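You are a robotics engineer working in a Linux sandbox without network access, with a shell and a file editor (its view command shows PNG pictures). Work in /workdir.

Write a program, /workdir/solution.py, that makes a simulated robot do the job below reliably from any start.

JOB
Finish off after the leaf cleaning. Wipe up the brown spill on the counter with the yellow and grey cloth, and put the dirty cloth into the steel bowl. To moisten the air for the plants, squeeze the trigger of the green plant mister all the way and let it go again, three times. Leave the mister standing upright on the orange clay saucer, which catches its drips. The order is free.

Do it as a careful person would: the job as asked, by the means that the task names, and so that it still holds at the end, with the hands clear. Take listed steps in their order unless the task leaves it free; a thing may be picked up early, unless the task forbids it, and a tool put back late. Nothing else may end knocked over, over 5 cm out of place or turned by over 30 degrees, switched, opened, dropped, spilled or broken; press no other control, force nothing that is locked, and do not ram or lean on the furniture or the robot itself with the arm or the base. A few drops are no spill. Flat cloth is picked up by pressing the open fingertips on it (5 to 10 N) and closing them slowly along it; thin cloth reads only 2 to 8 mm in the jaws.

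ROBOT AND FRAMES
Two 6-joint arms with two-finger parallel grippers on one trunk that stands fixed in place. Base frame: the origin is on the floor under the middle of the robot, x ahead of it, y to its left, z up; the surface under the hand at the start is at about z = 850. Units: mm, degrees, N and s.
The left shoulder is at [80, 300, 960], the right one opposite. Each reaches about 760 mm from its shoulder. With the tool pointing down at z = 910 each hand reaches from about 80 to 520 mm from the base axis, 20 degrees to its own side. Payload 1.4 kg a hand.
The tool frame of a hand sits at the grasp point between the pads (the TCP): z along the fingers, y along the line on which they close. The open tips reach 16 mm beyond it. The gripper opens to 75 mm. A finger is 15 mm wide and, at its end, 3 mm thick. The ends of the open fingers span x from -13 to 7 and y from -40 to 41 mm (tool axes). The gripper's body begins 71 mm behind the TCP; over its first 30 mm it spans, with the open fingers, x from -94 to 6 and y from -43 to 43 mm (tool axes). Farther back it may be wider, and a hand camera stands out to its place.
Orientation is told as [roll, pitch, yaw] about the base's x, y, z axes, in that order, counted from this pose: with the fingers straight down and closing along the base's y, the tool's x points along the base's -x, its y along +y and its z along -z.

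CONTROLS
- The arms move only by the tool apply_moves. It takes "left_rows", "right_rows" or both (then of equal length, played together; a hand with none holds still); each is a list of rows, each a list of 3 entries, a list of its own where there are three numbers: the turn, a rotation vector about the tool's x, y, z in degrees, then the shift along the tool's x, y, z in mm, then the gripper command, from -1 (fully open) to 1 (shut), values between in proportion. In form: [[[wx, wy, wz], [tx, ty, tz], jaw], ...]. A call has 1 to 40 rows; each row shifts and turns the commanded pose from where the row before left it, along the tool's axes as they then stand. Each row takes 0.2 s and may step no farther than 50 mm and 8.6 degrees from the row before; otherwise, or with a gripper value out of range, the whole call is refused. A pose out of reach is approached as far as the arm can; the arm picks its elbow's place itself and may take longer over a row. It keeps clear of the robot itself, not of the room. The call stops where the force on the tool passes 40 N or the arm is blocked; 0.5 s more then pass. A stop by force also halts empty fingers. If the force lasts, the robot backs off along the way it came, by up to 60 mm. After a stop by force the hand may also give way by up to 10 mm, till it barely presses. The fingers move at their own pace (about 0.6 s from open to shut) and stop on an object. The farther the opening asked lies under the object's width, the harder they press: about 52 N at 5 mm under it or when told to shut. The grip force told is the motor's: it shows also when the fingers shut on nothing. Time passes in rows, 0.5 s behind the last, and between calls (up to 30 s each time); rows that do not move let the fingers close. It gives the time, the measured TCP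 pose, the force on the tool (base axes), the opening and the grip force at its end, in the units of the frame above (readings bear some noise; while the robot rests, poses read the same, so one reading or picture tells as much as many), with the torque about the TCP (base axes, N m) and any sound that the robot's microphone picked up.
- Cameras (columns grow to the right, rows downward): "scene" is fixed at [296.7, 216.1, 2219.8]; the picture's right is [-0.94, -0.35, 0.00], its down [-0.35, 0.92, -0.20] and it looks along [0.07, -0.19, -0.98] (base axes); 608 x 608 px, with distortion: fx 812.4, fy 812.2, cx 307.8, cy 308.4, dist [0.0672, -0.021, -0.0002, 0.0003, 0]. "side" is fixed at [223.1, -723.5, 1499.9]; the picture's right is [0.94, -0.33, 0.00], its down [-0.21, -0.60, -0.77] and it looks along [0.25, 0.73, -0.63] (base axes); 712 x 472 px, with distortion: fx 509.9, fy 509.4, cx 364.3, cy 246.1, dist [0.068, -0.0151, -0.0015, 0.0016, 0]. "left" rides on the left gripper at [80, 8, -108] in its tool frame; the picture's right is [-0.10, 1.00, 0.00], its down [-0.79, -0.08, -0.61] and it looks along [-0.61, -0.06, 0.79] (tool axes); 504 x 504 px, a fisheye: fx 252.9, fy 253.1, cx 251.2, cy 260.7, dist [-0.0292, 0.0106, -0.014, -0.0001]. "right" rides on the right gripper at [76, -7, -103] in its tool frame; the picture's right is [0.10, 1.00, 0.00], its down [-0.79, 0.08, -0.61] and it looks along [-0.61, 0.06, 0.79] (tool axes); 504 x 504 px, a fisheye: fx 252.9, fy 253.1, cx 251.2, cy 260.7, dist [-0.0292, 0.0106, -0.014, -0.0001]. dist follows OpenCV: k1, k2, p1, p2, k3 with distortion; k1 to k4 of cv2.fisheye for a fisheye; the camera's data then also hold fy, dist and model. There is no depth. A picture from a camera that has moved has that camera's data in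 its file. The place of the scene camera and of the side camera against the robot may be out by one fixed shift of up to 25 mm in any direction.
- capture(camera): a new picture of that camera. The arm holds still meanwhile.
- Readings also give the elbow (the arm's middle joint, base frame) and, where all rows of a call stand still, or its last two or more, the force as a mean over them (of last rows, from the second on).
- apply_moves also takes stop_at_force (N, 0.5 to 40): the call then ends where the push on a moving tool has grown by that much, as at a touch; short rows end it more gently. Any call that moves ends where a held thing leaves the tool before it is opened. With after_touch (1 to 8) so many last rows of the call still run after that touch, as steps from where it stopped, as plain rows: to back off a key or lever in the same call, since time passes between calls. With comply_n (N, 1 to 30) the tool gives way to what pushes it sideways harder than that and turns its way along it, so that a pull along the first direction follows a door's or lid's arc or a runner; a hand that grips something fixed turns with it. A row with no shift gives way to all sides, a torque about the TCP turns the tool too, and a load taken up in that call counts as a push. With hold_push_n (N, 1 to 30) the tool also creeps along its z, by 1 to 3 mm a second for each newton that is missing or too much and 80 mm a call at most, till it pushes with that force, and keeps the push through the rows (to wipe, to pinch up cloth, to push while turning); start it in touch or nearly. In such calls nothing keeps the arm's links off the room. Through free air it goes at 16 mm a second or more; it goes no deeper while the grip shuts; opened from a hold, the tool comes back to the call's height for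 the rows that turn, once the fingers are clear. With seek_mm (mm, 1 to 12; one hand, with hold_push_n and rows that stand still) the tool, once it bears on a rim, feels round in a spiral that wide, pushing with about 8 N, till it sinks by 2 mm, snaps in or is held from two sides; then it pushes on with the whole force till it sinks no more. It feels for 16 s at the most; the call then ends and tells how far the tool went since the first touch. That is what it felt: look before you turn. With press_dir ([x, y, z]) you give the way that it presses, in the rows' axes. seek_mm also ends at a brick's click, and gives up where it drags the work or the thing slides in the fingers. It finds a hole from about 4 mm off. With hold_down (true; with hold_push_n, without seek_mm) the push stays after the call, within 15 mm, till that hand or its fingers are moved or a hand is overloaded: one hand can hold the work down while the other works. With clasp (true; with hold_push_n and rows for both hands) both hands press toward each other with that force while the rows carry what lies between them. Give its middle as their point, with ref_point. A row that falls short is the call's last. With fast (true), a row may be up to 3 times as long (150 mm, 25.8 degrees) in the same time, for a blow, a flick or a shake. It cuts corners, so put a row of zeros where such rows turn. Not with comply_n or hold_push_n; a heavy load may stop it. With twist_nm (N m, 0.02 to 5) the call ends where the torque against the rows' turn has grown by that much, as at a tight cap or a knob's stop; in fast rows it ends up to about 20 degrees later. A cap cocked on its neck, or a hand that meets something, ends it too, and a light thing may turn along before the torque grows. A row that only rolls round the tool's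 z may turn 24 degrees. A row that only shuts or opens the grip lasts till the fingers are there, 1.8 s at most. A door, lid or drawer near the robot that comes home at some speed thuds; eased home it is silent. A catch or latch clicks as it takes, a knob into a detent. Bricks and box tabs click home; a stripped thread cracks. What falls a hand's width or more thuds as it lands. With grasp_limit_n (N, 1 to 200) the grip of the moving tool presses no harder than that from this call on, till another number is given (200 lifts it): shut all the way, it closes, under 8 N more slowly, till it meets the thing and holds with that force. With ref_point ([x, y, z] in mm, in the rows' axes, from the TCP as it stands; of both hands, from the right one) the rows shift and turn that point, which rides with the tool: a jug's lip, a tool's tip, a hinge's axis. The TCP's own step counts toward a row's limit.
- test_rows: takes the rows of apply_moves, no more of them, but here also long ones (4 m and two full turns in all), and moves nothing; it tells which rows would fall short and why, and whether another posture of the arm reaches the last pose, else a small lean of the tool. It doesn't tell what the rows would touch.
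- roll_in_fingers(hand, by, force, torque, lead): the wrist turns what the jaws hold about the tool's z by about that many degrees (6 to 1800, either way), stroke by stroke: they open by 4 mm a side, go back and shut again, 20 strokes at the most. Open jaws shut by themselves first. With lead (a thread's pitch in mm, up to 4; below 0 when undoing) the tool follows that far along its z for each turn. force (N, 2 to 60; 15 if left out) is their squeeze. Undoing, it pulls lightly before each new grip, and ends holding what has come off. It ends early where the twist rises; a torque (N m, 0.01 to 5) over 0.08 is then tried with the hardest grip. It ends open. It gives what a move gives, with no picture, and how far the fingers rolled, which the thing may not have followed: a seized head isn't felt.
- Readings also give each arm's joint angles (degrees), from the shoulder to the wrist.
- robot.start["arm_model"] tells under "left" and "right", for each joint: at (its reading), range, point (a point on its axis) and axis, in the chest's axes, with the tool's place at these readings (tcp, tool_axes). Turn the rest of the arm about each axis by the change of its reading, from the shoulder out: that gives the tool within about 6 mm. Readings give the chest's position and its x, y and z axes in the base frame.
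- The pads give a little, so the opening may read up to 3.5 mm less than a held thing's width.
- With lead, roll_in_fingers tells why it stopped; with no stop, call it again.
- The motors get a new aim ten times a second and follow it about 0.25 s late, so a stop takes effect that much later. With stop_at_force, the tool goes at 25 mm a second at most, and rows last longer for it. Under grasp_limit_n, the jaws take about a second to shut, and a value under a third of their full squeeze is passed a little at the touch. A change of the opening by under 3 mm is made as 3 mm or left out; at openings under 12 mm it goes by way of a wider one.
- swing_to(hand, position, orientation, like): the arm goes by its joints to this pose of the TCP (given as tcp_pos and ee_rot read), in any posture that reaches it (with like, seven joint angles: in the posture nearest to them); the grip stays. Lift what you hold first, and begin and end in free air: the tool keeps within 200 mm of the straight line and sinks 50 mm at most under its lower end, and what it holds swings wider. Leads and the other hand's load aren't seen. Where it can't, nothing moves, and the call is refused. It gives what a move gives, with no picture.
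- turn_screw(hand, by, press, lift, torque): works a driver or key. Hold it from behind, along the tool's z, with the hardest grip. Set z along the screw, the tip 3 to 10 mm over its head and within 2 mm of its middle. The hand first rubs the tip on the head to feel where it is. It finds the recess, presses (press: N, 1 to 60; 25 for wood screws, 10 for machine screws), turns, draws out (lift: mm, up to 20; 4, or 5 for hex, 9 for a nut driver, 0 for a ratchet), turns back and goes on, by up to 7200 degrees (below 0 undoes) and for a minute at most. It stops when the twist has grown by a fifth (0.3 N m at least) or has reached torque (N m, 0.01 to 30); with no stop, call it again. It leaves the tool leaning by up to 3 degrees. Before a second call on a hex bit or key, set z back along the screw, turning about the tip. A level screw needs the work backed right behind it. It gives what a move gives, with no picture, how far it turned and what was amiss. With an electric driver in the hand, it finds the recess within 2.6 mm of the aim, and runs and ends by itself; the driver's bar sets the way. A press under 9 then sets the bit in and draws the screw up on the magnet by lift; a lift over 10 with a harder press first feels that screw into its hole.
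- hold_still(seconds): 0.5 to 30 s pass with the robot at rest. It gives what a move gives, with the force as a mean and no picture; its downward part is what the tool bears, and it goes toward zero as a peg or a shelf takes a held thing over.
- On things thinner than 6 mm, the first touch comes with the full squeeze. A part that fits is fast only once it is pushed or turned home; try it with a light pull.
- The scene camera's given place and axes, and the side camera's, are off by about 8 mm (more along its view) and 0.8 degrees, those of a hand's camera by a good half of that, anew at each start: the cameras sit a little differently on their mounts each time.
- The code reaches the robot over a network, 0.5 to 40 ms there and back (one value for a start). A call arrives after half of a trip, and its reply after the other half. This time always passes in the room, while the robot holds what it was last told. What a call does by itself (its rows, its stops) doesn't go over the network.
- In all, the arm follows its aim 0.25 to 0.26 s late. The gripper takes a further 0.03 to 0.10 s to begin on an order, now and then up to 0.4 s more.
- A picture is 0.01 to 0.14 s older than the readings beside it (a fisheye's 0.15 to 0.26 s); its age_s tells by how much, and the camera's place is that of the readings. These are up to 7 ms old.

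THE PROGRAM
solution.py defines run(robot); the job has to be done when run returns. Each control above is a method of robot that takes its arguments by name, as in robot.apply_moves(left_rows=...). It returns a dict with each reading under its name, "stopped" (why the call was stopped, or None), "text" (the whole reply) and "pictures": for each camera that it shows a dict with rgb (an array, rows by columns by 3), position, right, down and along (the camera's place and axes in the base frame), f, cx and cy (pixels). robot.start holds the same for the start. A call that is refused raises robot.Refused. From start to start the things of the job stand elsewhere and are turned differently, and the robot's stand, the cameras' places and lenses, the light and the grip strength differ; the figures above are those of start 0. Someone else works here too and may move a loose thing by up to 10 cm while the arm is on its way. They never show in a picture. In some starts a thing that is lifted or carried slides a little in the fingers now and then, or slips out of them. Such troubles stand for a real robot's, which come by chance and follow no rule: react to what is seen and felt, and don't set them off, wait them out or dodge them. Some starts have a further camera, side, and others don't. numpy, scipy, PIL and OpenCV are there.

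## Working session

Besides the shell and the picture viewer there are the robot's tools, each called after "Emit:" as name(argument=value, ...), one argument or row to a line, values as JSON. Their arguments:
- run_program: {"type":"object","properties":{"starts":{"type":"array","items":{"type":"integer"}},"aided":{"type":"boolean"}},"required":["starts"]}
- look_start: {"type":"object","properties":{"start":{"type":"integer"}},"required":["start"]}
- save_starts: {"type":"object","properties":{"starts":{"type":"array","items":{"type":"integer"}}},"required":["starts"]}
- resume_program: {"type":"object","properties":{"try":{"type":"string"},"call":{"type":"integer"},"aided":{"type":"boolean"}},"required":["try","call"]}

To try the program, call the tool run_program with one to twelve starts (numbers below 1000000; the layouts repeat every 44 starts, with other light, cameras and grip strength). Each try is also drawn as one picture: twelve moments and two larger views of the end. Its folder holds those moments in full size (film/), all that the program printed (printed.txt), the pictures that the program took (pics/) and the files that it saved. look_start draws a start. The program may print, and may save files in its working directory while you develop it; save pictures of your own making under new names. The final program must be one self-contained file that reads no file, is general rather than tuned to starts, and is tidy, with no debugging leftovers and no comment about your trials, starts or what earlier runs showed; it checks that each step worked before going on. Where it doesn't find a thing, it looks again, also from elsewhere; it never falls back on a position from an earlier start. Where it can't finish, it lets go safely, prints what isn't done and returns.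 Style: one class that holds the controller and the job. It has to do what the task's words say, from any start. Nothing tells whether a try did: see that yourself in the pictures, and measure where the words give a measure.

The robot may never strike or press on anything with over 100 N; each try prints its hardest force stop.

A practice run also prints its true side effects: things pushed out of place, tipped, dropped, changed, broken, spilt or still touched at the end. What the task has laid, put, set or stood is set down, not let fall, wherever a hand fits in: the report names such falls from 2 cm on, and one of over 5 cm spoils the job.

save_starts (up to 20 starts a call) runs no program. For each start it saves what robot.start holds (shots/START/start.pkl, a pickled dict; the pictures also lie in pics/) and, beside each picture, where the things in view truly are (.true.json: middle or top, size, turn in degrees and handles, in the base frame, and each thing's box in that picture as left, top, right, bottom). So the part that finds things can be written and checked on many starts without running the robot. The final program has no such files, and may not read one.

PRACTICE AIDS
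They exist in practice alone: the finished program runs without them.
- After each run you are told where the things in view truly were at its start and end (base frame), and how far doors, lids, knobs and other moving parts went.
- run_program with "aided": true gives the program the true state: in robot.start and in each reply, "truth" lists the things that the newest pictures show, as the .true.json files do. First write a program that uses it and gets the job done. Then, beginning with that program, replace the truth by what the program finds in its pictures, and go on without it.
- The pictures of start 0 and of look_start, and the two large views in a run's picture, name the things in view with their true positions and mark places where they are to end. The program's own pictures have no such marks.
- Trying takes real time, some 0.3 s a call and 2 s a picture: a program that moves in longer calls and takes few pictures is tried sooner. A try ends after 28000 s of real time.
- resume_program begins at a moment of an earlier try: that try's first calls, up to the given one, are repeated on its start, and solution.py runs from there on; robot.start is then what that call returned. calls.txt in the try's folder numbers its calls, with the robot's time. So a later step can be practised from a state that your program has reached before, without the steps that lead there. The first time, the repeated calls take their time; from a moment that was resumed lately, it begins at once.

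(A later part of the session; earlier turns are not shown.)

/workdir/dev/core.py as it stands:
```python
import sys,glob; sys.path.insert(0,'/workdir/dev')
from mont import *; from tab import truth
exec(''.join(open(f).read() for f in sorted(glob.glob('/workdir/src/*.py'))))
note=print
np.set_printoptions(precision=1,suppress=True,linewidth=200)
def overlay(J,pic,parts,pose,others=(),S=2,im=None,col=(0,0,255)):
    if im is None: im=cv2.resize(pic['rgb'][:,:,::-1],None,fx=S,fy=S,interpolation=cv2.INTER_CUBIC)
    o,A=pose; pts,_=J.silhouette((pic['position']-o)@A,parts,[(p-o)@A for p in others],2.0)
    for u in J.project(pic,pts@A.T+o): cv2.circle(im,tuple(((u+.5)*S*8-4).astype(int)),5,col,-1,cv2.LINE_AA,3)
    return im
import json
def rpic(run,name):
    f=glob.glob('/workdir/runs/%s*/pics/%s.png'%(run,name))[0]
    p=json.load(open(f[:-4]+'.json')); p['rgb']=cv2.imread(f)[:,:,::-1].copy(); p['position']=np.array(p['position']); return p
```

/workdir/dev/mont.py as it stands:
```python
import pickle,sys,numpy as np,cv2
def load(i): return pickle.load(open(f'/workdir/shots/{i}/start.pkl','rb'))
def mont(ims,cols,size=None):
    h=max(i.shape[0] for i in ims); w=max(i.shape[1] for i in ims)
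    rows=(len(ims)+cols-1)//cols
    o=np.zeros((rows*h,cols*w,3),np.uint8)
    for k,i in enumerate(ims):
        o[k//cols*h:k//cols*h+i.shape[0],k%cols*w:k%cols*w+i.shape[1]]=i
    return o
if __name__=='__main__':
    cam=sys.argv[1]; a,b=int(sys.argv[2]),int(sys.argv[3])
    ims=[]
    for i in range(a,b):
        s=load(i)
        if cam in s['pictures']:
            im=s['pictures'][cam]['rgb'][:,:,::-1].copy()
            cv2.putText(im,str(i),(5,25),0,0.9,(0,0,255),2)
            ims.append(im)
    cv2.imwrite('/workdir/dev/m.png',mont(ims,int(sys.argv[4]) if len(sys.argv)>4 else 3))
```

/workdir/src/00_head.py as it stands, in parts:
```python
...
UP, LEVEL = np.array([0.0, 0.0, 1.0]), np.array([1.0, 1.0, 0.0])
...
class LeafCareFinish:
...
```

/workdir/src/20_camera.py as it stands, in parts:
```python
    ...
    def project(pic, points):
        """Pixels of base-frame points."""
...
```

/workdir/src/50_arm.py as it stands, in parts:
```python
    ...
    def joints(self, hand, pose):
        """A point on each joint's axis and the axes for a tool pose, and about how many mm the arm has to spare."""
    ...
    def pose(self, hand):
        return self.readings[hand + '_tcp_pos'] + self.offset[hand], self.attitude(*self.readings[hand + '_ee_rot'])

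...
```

Emit:
run_program(
  starts=[35,31],
  aided=true,
)

```text
start 35: the program ran to its end; ended at 296 s after 210 calls; force stops 0; side effects: none; picture: runs/014_start35/film.png
truly, at the start (base frame, mm): microfibre cloth middle [507.0, 240.0, 856.0], its own corners [[632.0, 162.0, 853.0], [648.0, 229.0, 858.0], [396.0, 179.0, 859.0], [373.0, 167.0, 854.0]], 57% lying open; steel mixing bowl middle [511.0, -161.0, 912.0], turned -179.0 degrees; trigger of the mister middle [710.0, 129.0, 1030.0], turned to -0.0 degrees (shut 0.0, open 20.0); plant mister middle [710.0, 90.0, 931.0], turned -90.0 degrees; plant saucer middle [783.0, -198.0, 864.0], turned 22.0 degrees; mid-height leaf at the front of the middle plant middle [593.0, 501.0, 1011.0], turned to 0.0 degrees (shut 0.0, open 55.0); wilted leaf middle [658.0, 470.0, 975.0], turned -90.0 degrees; long leaf of the back plant middle [680.0, 330.0, 1054.0], turned to 0.4 degrees (shut 0.0, open 55.0); largest low leaf at the front of the middle plant middle [610.0, 536.0, 988.0], turned to 0.0 degrees (shut 0.0, open 55.0); mid-height leaf at the front right of the middle p middle [674.0, 460.0, 1004.0], turned to 0.3 degrees (shut 0.0, open 55.0); stalk of the mid-height leaf at the front of the m middle [645.0, 529.0, 1003.0], turned to 0.1 degrees (shut 0.0, open -45.0); stalk of the largest low leaf at the front of the  middle [652.0, 538.0, 979.0], turned to 0.0 degrees (shut 0.0, open -45.0); second largest low leaf at the front of the middle middle [628.0, 563.0, 982.0], turned to -0.0 degrees (shut 0.0, open 55.0); smallest low leaf at the front of the middle plant middle [671.0, 520.0, 984.0], turned to 0.0 degrees (shut 0.0, open 55.0); stalk of the mid-height leaf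 at the front right of middle [685.0, 501.0, 989.0], turned to 0.0 degrees (shut 0.0, open -45.0); low leaf at the front right of the left plant middle [430.0, 659.0, 952.0], turned to 0.5 degrees (shut 0.0, open 55.0)
truly, at the end (base frame, mm): microfibre cloth middle [544.0, -134.0, 890.0], its own corners [[515.0, -189.0, 857.0], [558.0, -165.0, 856.0], [478.0, -100.0, 868.0], [507.0, -134.0, 857.0]], 17% lying open; steel mixing bowl middle [516.0, -153.0, 912.0], turned 177.0 degrees; trigger of the mister middle [362.0, -344.0, 1030.0], turned to -0.0 degrees (shut 0.0, open 20.0); plant mister middle [377.0, -380.0, 931.0], turned -67.0 degrees; plant saucer middle [783.0, -198.0, 864.0], turned 22.0 degrees; spray head of the mister middle [373.0, -371.0, 966.0], turned -67.0 degrees; mid-height leaf at the front of the middle plant middle [593.0, 501.0, 1011.0], turned to 0.0 degrees (shut 0.0, open 55.0); low leaf at the front right of the left plant middle [430.0, 659.0, 952.0], turned to 0.5 degrees (shut 0.0, open 55.0); dark leaf of the left plant middle [551.0, 613.0, 1040.0], turned to 0.8 degrees (shut 0.0, open 55.0); wilted leaf middle [658.0, 470.0, 975.0], turned -90.0 degrees; mid-height leaf at the front right of the left pla middle [489.0, 681.0, 1027.0], turned to 0.0 degrees (shut 0.0, open 55.0); long leaf of the back plant middle [680.0, 330.0, 1054.0], turned to 0.4 degrees (shut 0.0, open 55.0); high leaf at the front of the middle plant middle [619.0, 571.0, 1029.0], turned to 0.1 degrees (shut 0.0, open 55.0); stalk of the mid-height leaf at the front of the m middle [645.0, 529.0, 1003.0], turned to 0.1 degrees (shut 0.0, open -45.0); mid-height leaf at the front right of the middle p middle [674.0, 460.0, 1004.0], turned to 0.3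 degrees (shut 0.0, open 55.0); smaller high leaf at the front of the left plant middle [436.0, 733.0, 1077.0], turned to 0.1 degrees (shut 0.0, open 55.0)
truly, parts that move: trigger of the mister turns from 0 (shut) to 20 (open) degrees: -0 at the start, -0 to 20 on the way, -0 at the end; mid-height leaf at the front of the middle plant turns from 0 (shut) to 55 (open) degrees: 0 at the start, 0 to 0 on the way, 0 at the end; long leaf of the back plant turns from 0 (shut) to 55 (open) degrees: 0.4 at the start, 0.4 to 0.4 on the way, 0.4 at the end; largest low leaf at the front of the middle plant turns from 0 (shut) to 55 (open) degrees: 0 at the start, 0 to 0 on the way, 0 at the end; mid-height leaf at the front right of the middle p turns from 0 (shut) to 55 (open) degrees: 0.3 at the start, 0.3 to 0.3 on the way, 0.3 at the end; stalk of the mid-height leaf at the front of the m turns from 0 (shut) to -45 (open) degrees: 0.1 at the start, 0.1 to 0.1 on the way, 0.1 at the end; stalk of the largest low leaf at the front of the  turns from 0 (shut) to -45 (open) degrees: 0 at the start, 0 to 0 on the way, 0 at the end; second largest low leaf at the front of the middle turns from 0 (shut) to 55 (open) degrees: -0 at the start, -0 to -0 on the way, -0 at the end
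Not done: mister on the saucer (the mister is out of reach)
calls 210 t 295.7 cpu 21 clicks 3 stops [] reach [122] heard []

start 31: the program ran to its end; ended at 572 s after 476 calls; force stops 0; side effects: basin was pushed out of place; mister trigger was pressed out of turn; picture: runs/014_start31/film.png
truly, at the start (base frame, mm): microfibre cloth middle [457.0, 90.0, 856.0], its own corners [[582.0, 12.0, 853.0], [598.0, 79.0, 858.0], [346.0, 29.0, 859.0], [323.0, 17.0, 854.0]], 57% lying open; steel mixing bowl middle [450.0, -320.0, 912.0], turned -90.0 degrees; trigger of the mister middle [660.0, -21.0, 1030.0], turned to -0.0 degrees (shut 0.0, open 20.0); plant mister middle [660.0, -60.0, 931.0], turned -90.0 degrees; plant saucer middle [832.0, -219.0, 864.0], turned -114.0 degrees; low leaf at the front right of the left plant middle [380.0, 509.0, 952.0], turned to 0.5 degrees (shut 0.0, open 55.0); mid-height leaf at the front of the middle plant middle [543.0, 351.0, 1011.0], turned to 0.0 degrees (shut 0.0, open 55.0); dark leaf of the left plant middle [501.0, 463.0, 1040.0], turned to 0.8 degrees (shut 0.0, open 55.0); mid-height leaf at the front right of the left pla middle [439.0, 531.0, 1027.0], turned to 0.0 degrees (shut 0.0, open 55.0); largest low leaf at the front of the middle plant middle [560.0, 386.0, 988.0], turned to 0.0 degrees (shut 0.0, open 55.0); high leaf at the front of the middle plant middle [569.0, 421.0, 1029.0], turned to 0.1 degrees (shut 0.0, open 55.0); wilted leaf middle [608.0, 320.0, 975.0], turned -90.0 degrees; smaller high leaf at the front of the left plant middle [386.0, 583.0, 1077.0], turned to 0.1 degrees (shut 0.0, open 55.0); stalk of the mid-height leaf at the front of the m middle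 [595.0, 379.0, 1003.0], turned to 0.1 degrees (shut 0.0, open -45.0); stalk of the largest low leaf at the front of the  middle [602.0, 388.0, 979.0], turned to 0.0 degrees (shut 0.0, open -45.0); stalk of the low leaf at the front right of the le middle [472.0, 564.0, 985.0], turned to 0.2 degrees (shut 0.0, open -45.0)
truly, at the end (base frame, mm): microfibre cloth middle [496.0, -336.0, 882.0], its own corners [[467.0, -362.0, 857.0], [463.0, -391.0, 872.0], [482.0, -293.0, 857.0], [480.0, -342.0, 857.0]], 19% lying open; steel mixing bowl middle [502.0, -335.0, 912.0], turned -88.0 degrees; trigger of the mister middle [811.0, -186.0, 1038.0], turned to -0.0 degrees (shut 0.0, open 20.0); plant mister middle [820.0, -224.0, 939.0], turned -78.0 degrees; plant saucer middle [832.0, -219.0, 864.0], turned -114.0 degrees; mid-height leaf at the front of the middle plant middle [543.0, 351.0, 1011.0], turned to 0.0 degrees (shut 0.0, open 55.0); wilted leaf middle [608.0, 320.0, 975.0], turned -90.0 degrees; stalk of the largest low leaf at the front of the  middle [602.0, 388.0, 979.0], turned to 0.0 degrees (shut 0.0, open -45.0); smallest low leaf at the front of the middle plant middle [621.0, 370.0, 984.0], turned to 0.0 degrees (shut 0.0, open 55.0); mid-height leaf at the front right of the middle p middle [624.0, 310.0, 1004.0], turned to 0.3 degrees (shut 0.0, open 55.0); high leaf at the front right of the middle plant middle [635.0, 355.0, 1031.0], turned to 0.0 degrees (shut 0.0, open 55.0); long leaf of the back plant middle [630.0, 180.0, 1054.0], turned to 0.4 degrees (shut 0.0, open 55.0); larger mid-height leaf at the front left of the ba middle [672.0, 270.0, 1028.0], turned to 0.1 degrees (shut 0.0, open 55.0); silver dragon alocasia in the purple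 pot middle [655.0, 385.0, 912.0], turned -90.0 degrees; stalk of the low leaf at the back of the middle pl middle [691.0, 374.0, 979.0], turned to -0.0 degrees (shut 0.0, open 45.0); larger high leaf at the front left of the back pla middle [707.0, 283.0, 1074.0], turned to 0.0 degrees (shut 0.0, open 55.0)
truly, parts that move: trigger of the mister turns from 0 (shut) to 20 (open) degrees: -0 at the start, -0 to 20 on the way, -0 at the end; low leaf at the front right of the left plant turns from 0 (shut) to 55 (open) degrees: 0.5 at the start, 0.5 to 0.5 on the way, 0.5 at the end; mid-height leaf at the front of the middle plant turns from 0 (shut) to 55 (open) degrees: 0 at the start, 0 to 0 on the way, 0 at the end; dark leaf of the left plant turns from 0 (shut) to 55 (open) degrees: 0.8 at the start, 0.8 to 0.8 on the way, 0.8 at the end; mid-height leaf at the front right of the left pla turns from 0 (shut) to 55 (open) degrees: 0 at the start, 0 to 0 on the way, 0 at the end; largest low leaf at the front of the middle plant turns from 0 (shut) to 55 (open) degrees: 0 at the start, 0 to 0 on the way, 0 at the end; high leaf at the front of the middle plant turns from 0 (shut) to 55 (open) degrees: 0.1 at the start, 0.1 to 0.1 on the way, 0.1 at the end; smaller high leaf at the front of the left plant turns from 0 (shut) to 55 (open) degrees: 0.1 at the start, 0.1 to 0.1 on the way, 0.1 at the end
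Not done: misting (the trigger was squeezed only 2 times)
calls 476 t 572.4 cpu 43 clicks 2 stops [(466, 'stopped in row 2 (right hand):')] reach [459, 460] heard []
```

```bash
cd /workdir && cut -c1-190 runs/014_start35/notes.txt | sed 's/ trig -0.0//; s/\.0,/,/g' | head -75
```

```text
#7 fit 1 l 0.96 foot [709.2  87.4 865.8] rot [-0.6 -2.6  1.8] edge [  6.6 110.1 161.3] op 75.1 true [710, 90, 931.0] yaw -90.0 tilt 0
#9 fit 2 l 0.96 foot [722.4  79.3 849.4] rot [-0.4 -2.8  1.3] edge [ 12.5  65.  173.7] op 75.1 true [710, 90, 931.0] yaw -90.0 tilt 0
#11 fit 3 l 0.93 foot [719.2  76.2 848.7] rot [-0.5 -2.9  0.4] edge [ 16.5  32.3 174.7] op 75.1 true [710, 90, 931.0] yaw -90.0 tilt 0
#11 approach_mister left -> True
#15 fit 4 l 1.00 foot [719.8  76.4 848.4] rot [-0.5 -2.9  0.5] edge [ 15.7  -0.1 173.7] op 75.1 true [710, 90, 931.0] yaw -89.0 tilt 0
#18 fit 5 l 1.00 foot [719.2  75.7 848.9] rot [-0.5 -3.   1.1] edge [ 16.   -1.2 171.4] op 75.1 true [710, 90, 931.0] yaw -89.0 tilt 0
#18 enclose_mister left -> True
   #19 None ['heard: click']
   squeezed 50.8 51.1
#20 squeeze left -> True
#21 fit 6 l 0.24 foot [764.5  67.8 901. ] rot [-2.3 -4.9  3.5] edge [ 22.6  39.8 123.1] op 75.1 true [711, 92, 931.0] yaw -89.0 tilt 0
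#26 fit 7 l 0.96 foot [722.4  76.7 854.8] rot [-0.8 -3.3  3.5] edge [ 22.7 118.8 174.1] op 75.1 true [711, 92, 931.0] yaw -89.0 tilt 0
#28 fit 8 l 0.96 foot [720.8  80.4 846.3] rot [-0.5 -2.7  2.8] edge [ 14.5  63.  175.3] op 75.1 true [711, 92, 931.0] yaw -89.0 tilt 0
#31 fit 9 l 0.92 foot [718.6  77.3 849.1] rot [-0.5 -2.8  1.6] edge [ 16.1  30.6 172.9] op 75.1 true [711, 92, 931.0] yaw -89.0 tilt 0
#31 approach_mister left -> True
#35 fit 10 l 0.98 foot [721.2  76.4 849.2] rot [-0.8 -2.9  1.5] edge [ 17.   -0.1 172.2] op 75.1 true [711, 92, 931.0] yaw -89.0 tilt 0
#35 enclose_mister left -> True
   #36 None ['heard: click']
   squeezed 50.9 51.4
#37 squeeze left -> True
#38 fit 11 l 0.08 foot [782.6  67.8 913.4] rot [-0.6 -7.1  1.4] edge [ 25.7  55.  114.9] op 75.1 true [710, 95, 931.0] yaw -86.0 tilt 0
#43 fit 12 l 0.95 foot [720.7  81.5 851.9] rot [-0.8 -2.8  5.5] edge [ 17.5 121.1 178.3] op 75.1 true [710, 95, 931.0] yaw -86.0 tilt 0
#45 fit 13 l 0.95 foot [722.   84.9 847. ] rot [-0.3 -2.7  5.8] edge [ 14.2  64.9 173.6] op 75.1 true [710, 95, 931.0] yaw -86.0 tilt 0
#48 fit 14 l 0.40 foot [772.9  81.  905.6] rot [-0.4 -4.8  7.1] edge [ 25.3  80.7 120.5] op 75.1 true [710, 95, 931.0] yaw -86.0 tilt 0
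#48 approach_mister left -> False
#53 fit 15 l 0.96 foot [720.4  82.5 854. ] rot [-0.8 -2.9  6.9] edge [ 22.4 119.2 175.5] op 75.1 true [710, 95, 931.0] yaw -86.0 tilt 0
#55 fit 16 l 0.94 foot [719.8  83.9 848.4] rot [-0.6 -2.6  6.2] edge [ 16.1  63.4 174.4] op 75.1 true [710, 95, 931.0] yaw -86.0 tilt 0
#58 fit 17 l 0.93 foot [714.9  81.4 849.1] rot [-0.6 -2.4  5.4] edge [ 16.8  28.9 172.3] op 75.1 true [710, 95, 931.0] yaw -86.0 tilt 0
#58 approach_mister left -> True
#62 fit 18 l 0.98 foot [718.7  82.3 849.9] rot [-0.8 -2.6  4.9] edge [ 15.    1.1 173. ] op 75.1 true [710, 95, 931.0] yaw -85.0 tilt 0
#62 enclose_mister left -> True
   #63 None ['heard: click']
   squeezed 51.3 51.7
#64 squeeze left -> True
#65 fit 19 l 0.34 foot [760.8  78.4 901. ] rot [ 0.8 -9.4  4.2] edge [ 25.2  28.  126.6] op 74.5 true [711, 94, 931.0] yaw -84.0 tilt 0
#66 attempt -> None
#67 on_saucer -> False
#71 fit 20 r 0.96 foot [728.2  91.9 824.4] rot [1.3 1.5 8.2] edge [-27.5 136.9 195.2] op 75.1 true [711, 94, 931.0] yaw -84.0 tilt 0
#71 approach_mister right -> False
#72 on_saucer -> False
#72 staging_place left -> ([680.  90. 850.] 15)
#76 fit 21 l 0.95 foot [721.7  81.3 852.5] rot [-0.4 -3.2  8.1] edge [  5.8 118.5 172.6] op 74.5 true [711, 94, 931.0] yaw -84.0 tilt 0
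#78 fit 22 l 1.00 foot [723.3  84.5 849.6] rot [-0.4 -2.8  8.3] edge [ -1.   66.8 167.6] op 45.5 true [711, 94, 931.0] yaw -84.0 tilt 0
#80 fit 23 l 1.00 foot [719.   83.3 848.9] rot [-0.4 -2.2  7.6] edge [ -0.2  33.  170.2] op 45.5 true [711, 94, 931.0] yaw -84.0 tilt 0
#80 approach_mister left -> True
#85 fit 24 l 0.96 foot [719.8  80.1 849.7] rot [-0.2 -3.4  7.5] edge [  2.7  -2.8 166.8] op 45.5 true [711, 92, 931.0] yaw -81.0 tilt 0
#85 enclose_mister left -> True
#87 fit 25 l 1.00 foot [719.4  80.  850.5] rot [-1.  -3.4  8.6] edge [ -0.2  -3.  166.6] op 28.3 true [711, 93, 931.0] yaw -81.0 tilt 1
#89 lift_mister left -> [147.1  -2.9  -0.2]/[-71.8 -69.2  68.6]
#90 fit 26 l 1.00 foot [722.6  79.6 893.6] rot [-1.3 -3.8  8.6] edge [ -0.2  -2.9 166.5] op 28.3 true [713, 92, 971.0] yaw -81.0 tilt 1
#90 carry_way left -> (29.8 ([ 700.8   87.1 1039.3]/[-8.9 88.   8.6] [ 684.9   91.2 1039.2]/[-12.   87.8  11.4]))
#93 fit 27 l 1.00 foot [692.   88.  892.7] rot [-1.3 -3.8 16.7] edge [ -0.1  -3.4 166.7] op 28.3 true [684, 101, 972.0] yaw -73.0 tilt 1
   too high by -1.2345846359274901
#100 let_go_mister left -> None
#102 on_saucer -> False
#105 fit 28 r 0.98 foot [678.1  89.2 849.5] rot [ 1.6  1.5 23.4] edge [ 11.3 120.4 167.3] op 75.1 true [679, 101, 931.0] yaw -70.0 tilt 0
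#107 fit 29 r 0.98 foot [676.1  92.1 852.3] rot [ 1.7  1.6 20.8] edge [ -1.6  63.  164.7] op 46.1 true [679, 101, 931.0] yaw -70.0 tilt 0
#109 fit 30 r 1.00 foot [673.2  91.6 851.9] rot [ 1.7  1.8 21.3] edge [  2.5  30.5 166. ] op 46.1 true [679, 101, 931.0] yaw -70.0 tilt 0
#109 approach_mister right -> True
#113 fit 31 r 0.94 foot [674.1  91.9 852.9] rot [ 1.9  1.2 22.2] edge [  2.8  -2.1 164.1] op 46.1 true [679, 101, 931.0] yaw -68.0 tilt 0
#113 enclose_mister right -> True
#115 fit 32 r 0.96 foot [672.7  93.6 853.7] rot [ 1.9  2.1 22.7] edge [ -0.2  -0.6 163.9] op 28.3 true [678, 102, 931.0] yaw -69.0 tilt 0
#119 lift_mister right -> [144.4   0.8  -4.4]/[-69.6 -68.4  70.7]
#120 fit 33 r 0.36 foot [717.1 109.1 951.2] rot [ 1.4  1.6 21.8] edge [ -1.8  41.3 118.1] op 28.3 true [682, 105, 981.0] yaw -68.0 tilt 1
   head 0.29 [-2.   3.2  0. ]
#121 carry_way right -> (11.0 ([ 759.9  -50.3 1036.4]/[-22.7  88.9  25.9] [ 781.7 -218.9 1036.4]/[-22.7  88.9  25.9]))
   #122 None ['right hand out of reach, approached as far as the arm can: row 9 (row 9: the arm is stretched; short']
#126 fit 34 r 0.12 foot [ 813.4 -211.6  890.3] rot [ 6.   0.9 32. ] edge [ 32.1  31.  214.8] op 28.3 true [787, -209, 1020.0] yaw -59.0 tilt 8
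   head 0.29 [-6.1 -8.9  0. ]
   too high by 23.72593166683646
#134 let_go_mister right -> None
#136 on_saucer -> False
#139 fit 35 r 0.96 foot [ 556.1 -302.7  850.4] rot [ 7.   2.2 32.5] edge [-17.7 119.5 169.2] op 75.1 true [569, -306, 933.0] yaw -58.0 tilt 3
#143 fit 36 r 0.97 foot [ 559.  -318.2  854. ] rot [ 6.   2.8 33.5] edge [ -2.7  59.1 189.2] op 46.1 true [569, -306, 933.0] yaw -58.0 tilt 3
#147 fit 37 r 0.95 foot [ 555.4 -322.6  850.2] rot [ 4.4  4.1 37.8] edge [  0.5  31.6 205. ] op 46.1 true [570, -306, 932.0] yaw -52.0 tilt 2
```

```bash
cd /workdir && cut -c1-190 runs/014_start31/notes.txt | sed 's/ trig -0.0//; s/\.0,/,/g' | head -40; grep -v ' fit ' runs/014_start31/notes.txt | cut -c1-170 | tail -48
```

```text
#6 fit 1 l 0.96 foot [649.1 -64.  873. ] rot [-1.5 -3.3 -1. ] edge [ 15.3 110.4 160.1] op 75.0 true [660, -60, 931.0] yaw -90.0 tilt 0
#9 fit 2 l 0.96 foot [662.2 -60.5 850.2] rot [-1.5 -3.9 -1.6] edge [ 11.6  64.7 173.1] op 75.0 true [660, -60, 931.0] yaw -90.0 tilt 0
#11 fit 3 l 0.38 foot [707.6 -74.2 910.4] rot [-1.5 -4.6 -5.5] edge [ 20.2  85.  116.2] op 75.0 true [660, -60, 931.0] yaw -90.0 tilt 0
#11 approach_mister left -> False
#16 fit 4 l 0.94 foot [658.1 -67.  852.1] rot [-1.7 -3.6  0. ] edge [ 23.1 118.5 180.3] op 75.0 true [660, -60, 931.0] yaw -90.0 tilt 0
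#18 fit 5 l 0.96 foot [659.7 -60.5 848.1] rot [-1.3 -3.6 -0.9] edge [ 11.1  63.1 174.9] op 75.0 true [660, -60, 931.0] yaw -90.0 tilt 0
#20 fit 6 l 0.93 foot [659.1 -65.1 849.2] rot [-1.2 -3.6 -2. ] edge [ 17.7  33.2 174. ] op 75.0 true [660, -60, 931.0] yaw -90.0 tilt 0
#20 approach_mister left -> True
#25 fit 7 l 0.96 foot [659.5 -63.9 851.4] rot [-1.3 -4.  -1.5] edge [ 15.5  -0.7 171.5] op 75.0 true [660, -60, 931.0] yaw -90.0 tilt 0
#25 enclose_mister left -> True
   #26 None ['heard: click']
   squeezed 51.0 51.7
#27 squeeze left -> True
#28 fit 8 l 0.18 foot [732.4 -47.2 847.2] rot [-3.7 -1.6 -1.7] edge [ -9.5  79.  172.1] op 75.0 true [660, -59, 931.0] yaw -90.0 tilt 0
#33 fit 9 l 0.95 foot [656.3 -65.7 852.4] rot [-1.5 -3.4 -2. ] edge [ 15.7 117.3 180.2] op 75.0 true [660, -59, 931.0] yaw -91.0 tilt 0
#36 fit 10 l 0.96 foot [661.4 -59.2 850.5] rot [-1.3 -4.  -2.7] edge [ 11.9  64.3 172.7] op 75.0 true [660, -59, 931.0] yaw -91.0 tilt 0
#38 fit 11 l 0.40 foot [708.7 -77.7 910.4] rot [-2.3 -5.5  0.5] edge [ 32.6  80.1 117.5] op 75.0 true [660, -59, 931.0] yaw -91.0 tilt 0
#38 approach_mister left -> False
#43 fit 12 l 0.95 foot [658.5 -66.7 852.1] rot [-1.7 -3.6 -0.4] edge [ 23.9 116.5 180.8] op 75.0 true [660, -59, 931.0] yaw -91.0 tilt 0
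#46 fit 13 l 0.95 foot [660.1 -59.8 848. ] rot [-1.4 -3.7 -1.6] edge [ 10.9  63.  173.8] op 75.0 true [660, -59, 931.0] yaw -91.0 tilt 0
#49 fit 14 l 0.35 foot [704.9 -77.7 912.4] rot [-2.  -3.5 -3.6] edge [ 26.6  83.9 112.1] op 75.0 true [660, -59, 931.0] yaw -91.0 tilt 0
#49 approach_mister left -> False
#54 fit 15 l 0.95 foot [657.6 -66.8 852.1] rot [-1.6 -3.6 -0.8] edge [ 21.5 115.7 177.4] op 75.0 true [660, -59, 931.0] yaw -91.0 tilt 0
#56 fit 16 l 0.96 foot [660.2 -58.7 847.6] rot [-1.1 -3.5 -1.4] edge [ 10.6  62.6 175.1] op 75.0 true [660, -59, 931.0] yaw -91.0 tilt 0
#60 fit 17 l 0.98 foot [659.3 -63.4 852.7] rot [-1.2 -4.1 -1. ] edge [ 16.7  31.1 166.7] op 75.0 true [660, -59, 931.0] yaw -91.0 tilt 0
#60 approach_mister left -> True
#65 fit 18 l 0.94 foot [659.6 -65.6 847.9] rot [-1.5 -4.   1.2] edge [ 18.3  -1.4 173.9] op 75.0 true [660, -60, 931.0] yaw -87.0 tilt 0
#68 fit 19 l 0.98 foot [657.4 -68.5 847.9] rot [-1.5 -3.7  1.5] edge [ 18.3  -1.2 172.6] op 75.0 true [660, -61, 931.0] yaw -87.0 tilt 0
#68 enclose_mister left -> True
   #69 None ['heard: click']
   squeezed 50.8 51.8
#70 squeeze left -> True
#71 fit 20 l 0.17 foot [732.7 -52.  854.8] rot [-5.7  1.3  2. ] edge [ -8.8  89.4 157. ] op 74.9 true [660, -60, 931.0] yaw -87.0 tilt 0
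#76 fit 21 l 0.96 foot [655.9 -67.3 847.9] rot [-1.7 -2.9  1.7] edge [ 14.9 116.2 180.1] op 74.9 true [660, -60, 931.0] yaw -87.0 tilt 0
#78 fit 22 l 0.94 foot [662.2 -60.5 849.7] rot [-1.3 -3.7  0.6] edge [ 13.5  65.  174.7] op 74.9 true [660, -60, 931.0] yaw -87.0 tilt 0
#81 fit 23 l 0.34 foot [712.2 -74.1 913.6] rot [-1.7 -7.1 -6.4] edge [ 17.   84.3 117.7] op 74.9 true [660, -60, 931.0] yaw -87.0 tilt 0
#81 approach_mister left -> False
#86 fit 24 l 0.96 foot [656.8 -65.7 853.3] rot [-1.8 -3.3  1.3] edge [ 13.9 116.  175.2] op 74.9 true [660, -60, 931.0] yaw -87.0 tilt 0
#88 fit 25 l 0.95 foot [661.1 -60.8 848.1] rot [-1.5 -3.6  1.2] edge [ 12.6  64.3 174.1] op 74.9 true [660, -60, 931.0] yaw -87.0 tilt 0
#91 fit 26 l 0.35 foot [709.8 -74.3 912.7] rot [-1.5 -6.7 -6. ] edge [ 17.6  82.8 117.4] op 74.9 true [660, -60, 931.0] yaw -87.0 tilt 0
   too high by -0.4268800311290306
#358 let_go_mister right -> None
#361 attempt -> the mister is not on the saucer
#362 plan_wipe left -> (25.0 35 -90 [420.   33.8 870. ])
   cloth by hand [42.  -3.6  0. ] 4288 25.75969456724581 35 -86.97600323413468
   cloth by hand [3.8 6.4 0. ] 3978 25.532697515992815 35 -84.99922182747633
   pressed [-3.8  2.9 -2.2] [486.7 109.9 859.1] [2.1, 0.3, 7.6]
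   pinched 7.7 [ 0.9  1.9 -4.6]
#372 pinch_cloth left -> [486.7 109.9 859.1]/[102.  111.3 -32.2]
#374 plan_wipe left -> (25.0 35 -90 [420.   33.8 870. ])
#376 plan_wipe left -> (25.0 35 -90 [420.   33.8 870. ])
#378 plan_wipe left -> (25.0 35 -90 [420.   33.8 870. ])
#381 spill_left -> (0.0 0.0)
#381 hand_over_place left -> [412.1 -19.4 850. ]
#386 attempt -> None
#387 cloth_in_bowl -> False
   cloth by hand [11.6  8.7  0. ] 3907 28.586108612540063 10 84.11529721210465
   pressed [-4.3 -1.7 -1.1] [379.7  20.1 862.3] [-0.6, 1.0, 7.7]
   pinched 12.5 [-2.2 -2.2  0.1]
#394 pinch_cloth right -> [379.7  20.1 862.3]/[-115.4  127.9   10.1]
#397 bowl_way right -> (28.5 ([ 430.  -323.2 1160. ]/[  4.  109.9  -2.8] [ 430.  -323.2 1050. ]/[  5.1 137.9  -1.9] [ 430.  -323.2  980. ]/[  6.1 164.9  -0.8] [ 430.  -32
#399 bowl_way right -> (28.5 ([ 431.7 -319.7 1160. ]/[  3.5 110.   -2.5] [ 431.7 -319.7 1050. ]/[  4.4 137.9  -1.7] [ 431.7 -319.7  980. ]/[  5.3 164.9  -0.7] [ 431.7 -31
#406 cloth_in_bowl -> True
#406 attempt -> None
#407 on_saucer -> False
#415 approach_mister right -> True
#421 enclose_mister right -> True
#426 lift_mister right -> [146.1   0.4  -4.2]/[-73.5 -66.5  73.5]
   head 0.45 [6.1 2.3 0. ]
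#428 carry_way right -> (-7.3 ([ 729.5 -144.  1038.3]/[-5.4 88.2 10.9] [ 819.7 -223.9 1038.3]/[-1.4 88.5  6.9]))
   too high by -0.02616395335917332
#435 let_go_mister right -> None
#437 on_saucer -> False
#446 approach_mister right -> True
#449 enclose_mister right -> True
#455 lift_mister right -> [147.   -0.3  -3.3]/[-74.2 -65.5  74.4]
   head 0.46 [4.3 2.7 0. ]
#457 carry_way right -> (-1.7 ([ 728.3 -143.8 1039.1]/[-4.8 87.7 10.6] [ 817.9 -223.9 1039.1]/[-1.1 88.   7. ]))
   #459 None ['right hand out of reach, approached as far as the arm can: row 4 (row 4: the arm is stretched; short']
   #460 None ['right hand out of reach, approached as far as the arm can: row 1 (row 1: the arm is stretched; short']
   head 0.25 [  2.4 -15.2   0. ]
#463 carry_way right -> (1.9 ([ 817.2 -227.  1039.2]/[-1.3 88.1  7.1] [ 817.7 -223.2 1039.2]/[-1.2 88.1  7. ]))
   #466 stopped in row 2 (right hand): the arm was blocked (upper arm on something outside); the commanded pose is now the measured one ['stopped in row 2 (right hand): t
   head 0.07 [-15.4  -7.8   0. ]
   too high by 3.7706217744129162
#474 let_go_mister right -> None
#476 on_saucer -> True
#476 attempt -> None
```

```bash
cd /workdir && cat > dev/lg.py <<'EOF'
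import pickle,sys,glob,numpy as np
np.set_printoptions(precision=1,suppress=True,linewidth=200)
# lg.py RUN first last : calls with pose ; lg.py RUN thing : when the thing moved
L=pickle.load(open(glob.glob('/workdir/runs/'+sys.argv[1]+'*/log.pkl')[0],'rb'))
if sys.argv[2].isdigit():
    for i in range(int(sys.argv[2]),int(sys.argv[3])+1):
        k,kw,r=L[i-1]
        h=[x for x in ('left','right') if x+'_rows' in kw]
        if not h:
            T={t['name']:t for t in r.get('truth',[])}; m=T.get('plant mister')
            print(i,k,kw,(m['centre'],m['tilt']) if m else ''); continue
        h=h[0]; rows=kw[h+'_rows']
        print(i,h[0],len(rows),'sum',np.sum([x[1] for x in rows],0),'pos',r[h+'_tcp_pos'],r[h+'_ee_rot'],'F',r[h+'_wrist_force'],'op',r[h+'_opening'],'elb',r[h+'_elbow'])
        for l in r['text'].split('\n'):
            if 'out of reach' in l or 'stopped' in l: print('    ',l[:420])
else:
    last=None
    for i,(k,kw,r) in enumerate(L):
        for t in r.get('truth',[]):
            if sys.argv[2] in t['name'] and 'trigger' not in t['name'] and 'head' not in t['name']:
                c=np.array(t['centre'])
                if last is None or np.linalg.norm(c-last)>(float(sys.argv[3]) if len(sys.argv)>3 else 2.5): print(i+1,r['time_s'],c,t.get('tilt')); last=c
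EOF
python dev/lg.py 014_start35 119 136; python dev/lg.py 014_start31 bowl; python dev/lg.py 014_start31 456 472
```

```text
119 r 1 sum [-6.7 -0.3  0.5] pos [697.2, 100.9, 1040.6] [97.7, -87.6, -76.2] F [15.9, 11.4, -2.7] op 28.3 elb [276.9, -148.1, 1060.0]
120 capture {'camera': 'right'} ([682.0, 105.0, 981.0], 1)
121 capture {'camera': 'scene'} ([682.0, 105.0, 981.0], 1)
122 r 17 sum [   0.3 -269.9  -41.5] pos [769.7, -31.4, 1043.2] [110.7, -88.0, -81.1] F [5.6, 1.3, -3.5] op 28.3 elb [320.2, -215.1, 1033.1]
     right hand out of reach, approached as far as the arm can: row 9 (row 9: the arm is stretched; short by 12.0 mm and 1.0 degrees)
123 r 17 sum [ -35.7 -166.5  -67.2] pos [791.6, -210.7, 1091.6] [179.2, -81.9, -147.6] F [-0.3, 0.5, 0.0] op 28.3 elb [323.9, -300.0, 1059.9]
124 r 6 sum [6.8 3.5 2.3] pos [794.6, -208.6, 1088.3] [-178.0, -82.0, -150.7] F [11.4, -0.4, -3.0] op 28.3 elb [327.0, -299.0, 1053.1]
125 r 5 sum [ 6.5 -0.5 -0.8] pos [795.4, -209.6, 1077.7] [-178.6, -83.4, -150.3] F [2.2, 0.0, -2.4] op 28.3 elb [327.0, -299.0, 1054.0]
126 capture {'camera': 'right'} ([787.0, -209.0, 1020.0], 8)
127 capture {'camera': 'scene'} ([787.0, -209.0, 1020.0], 8)
128 r 8 sum [45.5  3.2 -2.3] pos [802.2, -205.8, 1037.0] [-177.2, -84.7, -151.7] F [4.5, -1.0, -0.6] op 28.3 elb [332.0, -296.9, 1039.9]
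129 r 2 sum [-12.9  -2.9  -4. ] pos [800.5, -207.8, 1024.5] [176.7, -86.4, -145.6] F [-1.5, 0.2, -4.9] op 28.3 elb [330.0, -298.1, 1045.0]
130 r 5 sum [33.2  2.8 -4.2] pos [796.9, -206.8, 1016.1] [128.9, -86.1, -97.2] F [9.0, 0.5, -2.0] op 28.3 elb [329.0, -299.1, 1047.9]
131 r 3 sum [-22.4   1.    5.1] pos [799.8, -203.2, 1027.3] [136.9, -83.7, -104.5] F [11.9, 0.4, -3.4] op 28.3 elb [333.0, -297.9, 1035.9]
132 r 1 sum [0. 0. 0.] pos [800.4, -204.3, 1026.9] [134.1, -83.4, -101.8] F [3.5, -0.3, -1.3] op 28.3 elb [332.9, -299.0, 1034.0]
133 r 6 sum [0. 0. 0.] pos [799.7, -204.6, 1023.8] [138.7, -83.1, -106.4] F [-7.3, 0.1, -4.5] op 46.4 elb [332.0, -299.0, 1039.0]
134 r 9 sum [-83.9   7.2 -66.8] pos [731.4, -244.4, 1090.7] [141.0, -80.1, -107.9] F [-1.0, 1.0, -5.7] op 46.4 elb [270.2, -316.0, 1142.9]
135 r 18 sum [  89.1 -220.  -422.3] pos [257.4, -472.6, 1037.0] [11.8, -53.6, -49.4] F [3.0, 1.3, 0.1] op 46.4 elb [-40.9, -187.0, 1160.9]
136 capture {'camera': 'scene'} ([569.0, -306.0, 933.0], 3)
456 capture {'camera': 'right'} ([643.0, -68.0, 972.0], 0)
457 capture {'camera': 'scene'} ([643.0, -68.0, 972.0], 0)
458 r 13 sum [   8.4 -154.3  117. ] pos [783.3, -197.8, 1056.0] [127.8, -85.5, -122.6] F [-15.3, -3.1, -4.6] op 28.1 elb [294.1, -263.9, 1110.1]
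459 r 4 sum [ -3.  -35.   33.8] pos [816.6, -225.5, 1073.7] [145.3, -83.6, -139.8] F [2.6, 1.4, -3.8] op 28.1 elb [327.9, -274.0, 1047.0]
     right hand out of reach, approached as far as the arm can: row 4 (row 4: the arm is stretched; short by 7.0 mm and 0.0 degrees)
460 r 1 sum [-5.1 -9.2  5.4] pos [818.8, -226.5, 1054.9] [127.9, -85.3, -122.6] F [-7.9, 0.2, -1.0] op 28.1 elb [331.9, -275.1, 1035.0]
     right hand out of reach, approached as far as the arm can: row 1 (row 1: the arm is stretched; short by 9.0 mm and 1.0 degrees)
461 r 3 sum [-37.5  -5.1   5.3] pos [821.1, -236.8, 1066.0] [145.0, -83.4, -139.7] F [0.4, 0.1, -7.5] op 28.1 elb [335.9, -278.9, 1022.9]
462 capture {'camera': 'right'} ([821.0, -231.0, 1031.0], 8)
463 capture {'camera': 'scene'} ([822.0, -231.0, 1037.0], 9)
464 r 1 sum [-3.2  8.2 -1.4] pos [816.1, -234.7, 1099.4] [157.3, -80.7, -152.3] F [0.9, 0.4, -2.2] op 28.1 elb [332.1, -278.0, 1037.1]
465 r 3 sum [33.5  2.8 -1.1] pos [815.2, -229.4, 1095.9] [156.7, -81.0, -151.1] F [2.5, -0.2, -2.9] op 28.1 elb [326.8, -276.2, 1050.0]
466 r 2 sum [20.4 -4.4 -0.2] pos [821.4, -229.1, 1045.5] [128.3, -85.5, -123.0] F [0.9, 0.3, -0.7] op 28.1 elb [335.0, -276.2, 1026.1]
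     stopped in row 2 (right hand): the arm was blocked (upper arm on something outside); the commanded pose is now the measured one
467 capture {'camera': 'right'} ([814.0, -226.0, 941.0], 3)
468 capture {'camera': 'scene'} ([814.0, -226.0, 941.0], 3)
469 r 4 sum [-26.2  -0.9   5.2] pos [823.6, -230.3, 1020.7] [102.4, -86.3, -97.0] F [-0.3, -0.4, -2.9] op 28.1 elb [336.0, -275.9, 1019.0]
470 r 8 sum [50.7 -2.1 -7.4] pos [822.1, -229.0, 1019.5] [123.8, -85.9, -118.3] F [11.2, 1.0, -0.4] op 28.1 elb [331.0, -276.1, 1039.1]
471 r 1 sum [ 1.3  1.5 -0.4] pos [821.6, -228.7, 1018.8] [123.5, -85.9, -117.8] F [-3.6, 0.0, -0.4] op 28.1 elb [329.9, -275.9, 1041.1]
472 r 1 sum [0. 0. 0.] pos [821.9, -228.4, 1019.1] [124.2, -85.9, -118.5] F [8.6, 1.2, 0.6] op 28.3 elb [329.9, -276.1, 1040.1]Traceback (most recent call last):
  File "/workdir/dev/lg.py", line 22, in <module>
    if last is None or np.linalg.norm(c-last)>(float(sys.argv[3]) if len(sys.argv)>3 else 2.5): print(i+1,r['time_s'],c,t.get('tilt')); last=c
                                                                                                          ~^^^^^^^^^^
KeyError: 'time_s'
```

```bash
cd /workdir && sed -i "s/r\['time_s'\]/r.get('time_s')/" dev/lg.py && python dev/lg.py 014_start31 bowl; python dev/lg.py 014_start35 bowl;  python dev/lg.py 014_start31 396 406 | cut -c1-170; grep -n -E "carry_way|lift_m|too high" runs/014_start31/notes.txt | cut -c1-140 | head -8
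```

```text
1 None [ 450. -320.  912.] 0
459 550.5 [ 455. -321.  916.] 4
460 551.5 [ 459. -323.  919.] 11
461 552.6 [ 469. -325.  914.] 3
463 None [ 471. -326.  912.] 0
466 556.5 [ 480. -328.  919.] 9
469 558.2 [ 484. -329.  922.] 16
470 560.4 [ 502. -335.  912.] 0
1 None [ 511. -161.  912.] 0
135 156.0 [ 507. -159.  912.] 0
200 279.7 [ 513. -154.  917.] 7
201 281.2 [ 516. -153.  912.] 0
396 r 15 sum [-161.6    1.3 -189.6] pos [385.3, 17.0, 1166.6] [3.7, -74.2, 81.3] F [1.3, 1.0, 0.2] op 12.3 elb [101.2, -278.1, 1223.0]
397 capture {'camera': 'scene'} ([642.0, -69.0, 931.0], 0)
398 r 18 sum [  44.9 -261.5 -165.3] pos [439.9, -320.8, 1170.2] [-0.3, -69.8, -1.6] F [-0.6, -0.8, -1.8] op 11.5 elb [-7.0, -295.0, 1209.0]
399 capture {'camera': 'scene'} ([642.0, -69.0, 931.0], 0)
400 r 16 sum [148.7   5.1 207.2] pos [438.5, -325.2, 904.2] [-0.3, -0.3, -2.8] F [-6.9, -0.2, -1.3] op 11.5 elb [231.9, -311.1, 1175.8]
401 r 1 sum [ 1.  -1.  -5.8] pos [438.9, -325.2, 904.8] [-0.5, -0.5, -2.5] F [9.3, -1.5, 1.2] op 11.5 elb [231.1, -310.2, 1176.0]
402 r 5 sum [0. 0. 0.] pos [437.9, -325.2, 905.0] [-0.5, -0.1, -2.5] F [1.9, -0.9, -0.1] op 50.3 elb [231.1, -310.2, 1176.0]
403 r 1 sum [-0.1  0.1  1.1] pos [437.8, -325.5, 904.3] [-0.3, -0.2, -2.6] F [3.4, -1.1, 1.9] op 50.3 elb [230.8, -310.9, 1176.1]
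404 r 9 sum [ -40.9    0.7 -151. ] pos [439.0, -322.7, 1061.5] [-0.1, -42.0, -3.1] F [-0.7, -0.9, -0.6] op 50.3 elb [63.0, -300.0, 1223.1]
405 r 8 sum [  69.5 -191.  -105.1] pos [256.8, -464.9, 1093.7] [-0.1, -50.2, -39.6] F [3.0, 1.9, 2.5] op 50.3 elb [-39.0, -216.9, 1178.1]
406 capture {'camera': 'scene'} ([642.0, -69.0, 931.0], 0)
51:#113 lift_mister right -> [148.4  -2.2  -2.1]/[-69.9 -67.9  69.6]
54:#115 carry_way right -> (-5.4 ([ 733.6 -140.4 1040.5]/[ 0.4 87.8  6.1] [ 816.1 -223.9 1040.5]/[-0.8 87.7  7.3]))
55:   too high by 0.23308333498380307
65:#142 lift_mister right -> [148.8  -1.7  -6. ]/[-69.9 -67.6  70.2]
68:#144 carry_way right -> (-6.6 ([ 737.7 -140.7 1041.2]/[-0.  87.3  6.5] [ 819.2 -223.7 1041.2]/[-0.9 87.3  7.3]))
69:   too high by 0.13886362340872438
79:#169 lift_mister right -> [146.6  -2.   -6.3]/[-69.3 -67.9  69.4]
82:#171 carry_way right -> (-15.4 ([ 735.3 -142.7 1050.2]/[ 2.2 85.5 12.2] [ 820.8 -223.8 1050.2]/[ 3.  85.5 11.3]))
```

```bash
cd /workdir && cat > dev/t.py <<'EOF'
exec(open('/workdir/dev/core.py').read())
class R: pass
ims=[]
for i in (0,5,20,33):
    s=load(i); r=R(); r.start=s; J=LeafCareFinish(r); p=s['pictures']['side']; S=1.5
    im=cv2.resize(p['rgb'][:,:,::-1],None,fx=S,fy=S,interpolation=cv2.INTER_CUBIC)
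    pts,ax,_=J.joints('right',J.pose('right')); print(pts[2],s['right_elbow'])
    U=(J.project(p,pts)*S).astype(int)
    for a,b in zip(U,U[1:]): cv2.line(im,tuple(a),tuple(b),(0,0,255),1)
    for q in pts[1:4]:
        o=np.cross(ax[1],UP)
        for rad in (33,65):
            C=J.project(p,q+rad*(np.cos(np.arange(0,6.28,.15))[:,None]*UP+np.sin(np.arange(0,6.28,.15))[:,None]*o))*S
            for u in C: cv2.circle(im,tuple(u.astype(int)),1,(0,255,255),-1)
    ims.append(im[:,:750])
cv2.imwrite('dev/m.png',mont(ims,2))
EOF
python dev/t.py; python -c "
import pickle;s=pickle.load(open('/workdir/shots/0/start.pkl','rb'));print(s['arm_model']['right'])"
```

```text
[ 190.  -338.6 1197.5] [190.1, -339.0, 1196.9]
[  81.7 -315.9 1223.6] [82.0, -316.0, 1223.9]
[ 111.4 -314.2 1221.9] [112.0, -314.0, 1221.8]
[ 116.  -299.6 1221.3] [116.0, -299.9, 1222.0]
{'at': [-16.53, 25.99, 0.0, 94.34, 59.5, 90.31, -16.42], 'range': [[-148.0, 173.0], [-88.0, 118.0], [0.0, 0.0], [2.0, 175.0], [-88.0, 88.0], [2.0, 178.0], [-118.0, 118.0]], 'point': [[60.0, -300.0, -40.9], [79.2, -305.7, 0.0], [79.2, -305.7, 0.0], [190.1, -338.6, 237.3], [421.9, -407.3, 165.4], [459.9, -418.7, 91.5], [422.1, -407.6, 56.1]], 'axis': [[0.0, 0.0, 1.0], [0.2845, 0.9587, 0.0], [0.0, 0.0, 0.0], [0.2845, 0.9587, 0.0], [0.2845, 0.9587, 0.0], [-0.9587, 0.2845, -0.003], [0.0013, -0.0059, -1.0]], 'slides': [False, False, False, False, False, False, False], 'tcp': [378.3, -408.3, -75.0], 'tool_axes': [[-1.0, 0.0019, -0.0013], [0.0019, 1.0, -0.0059], [0.0013, -0.0059, -1.0]]}
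```

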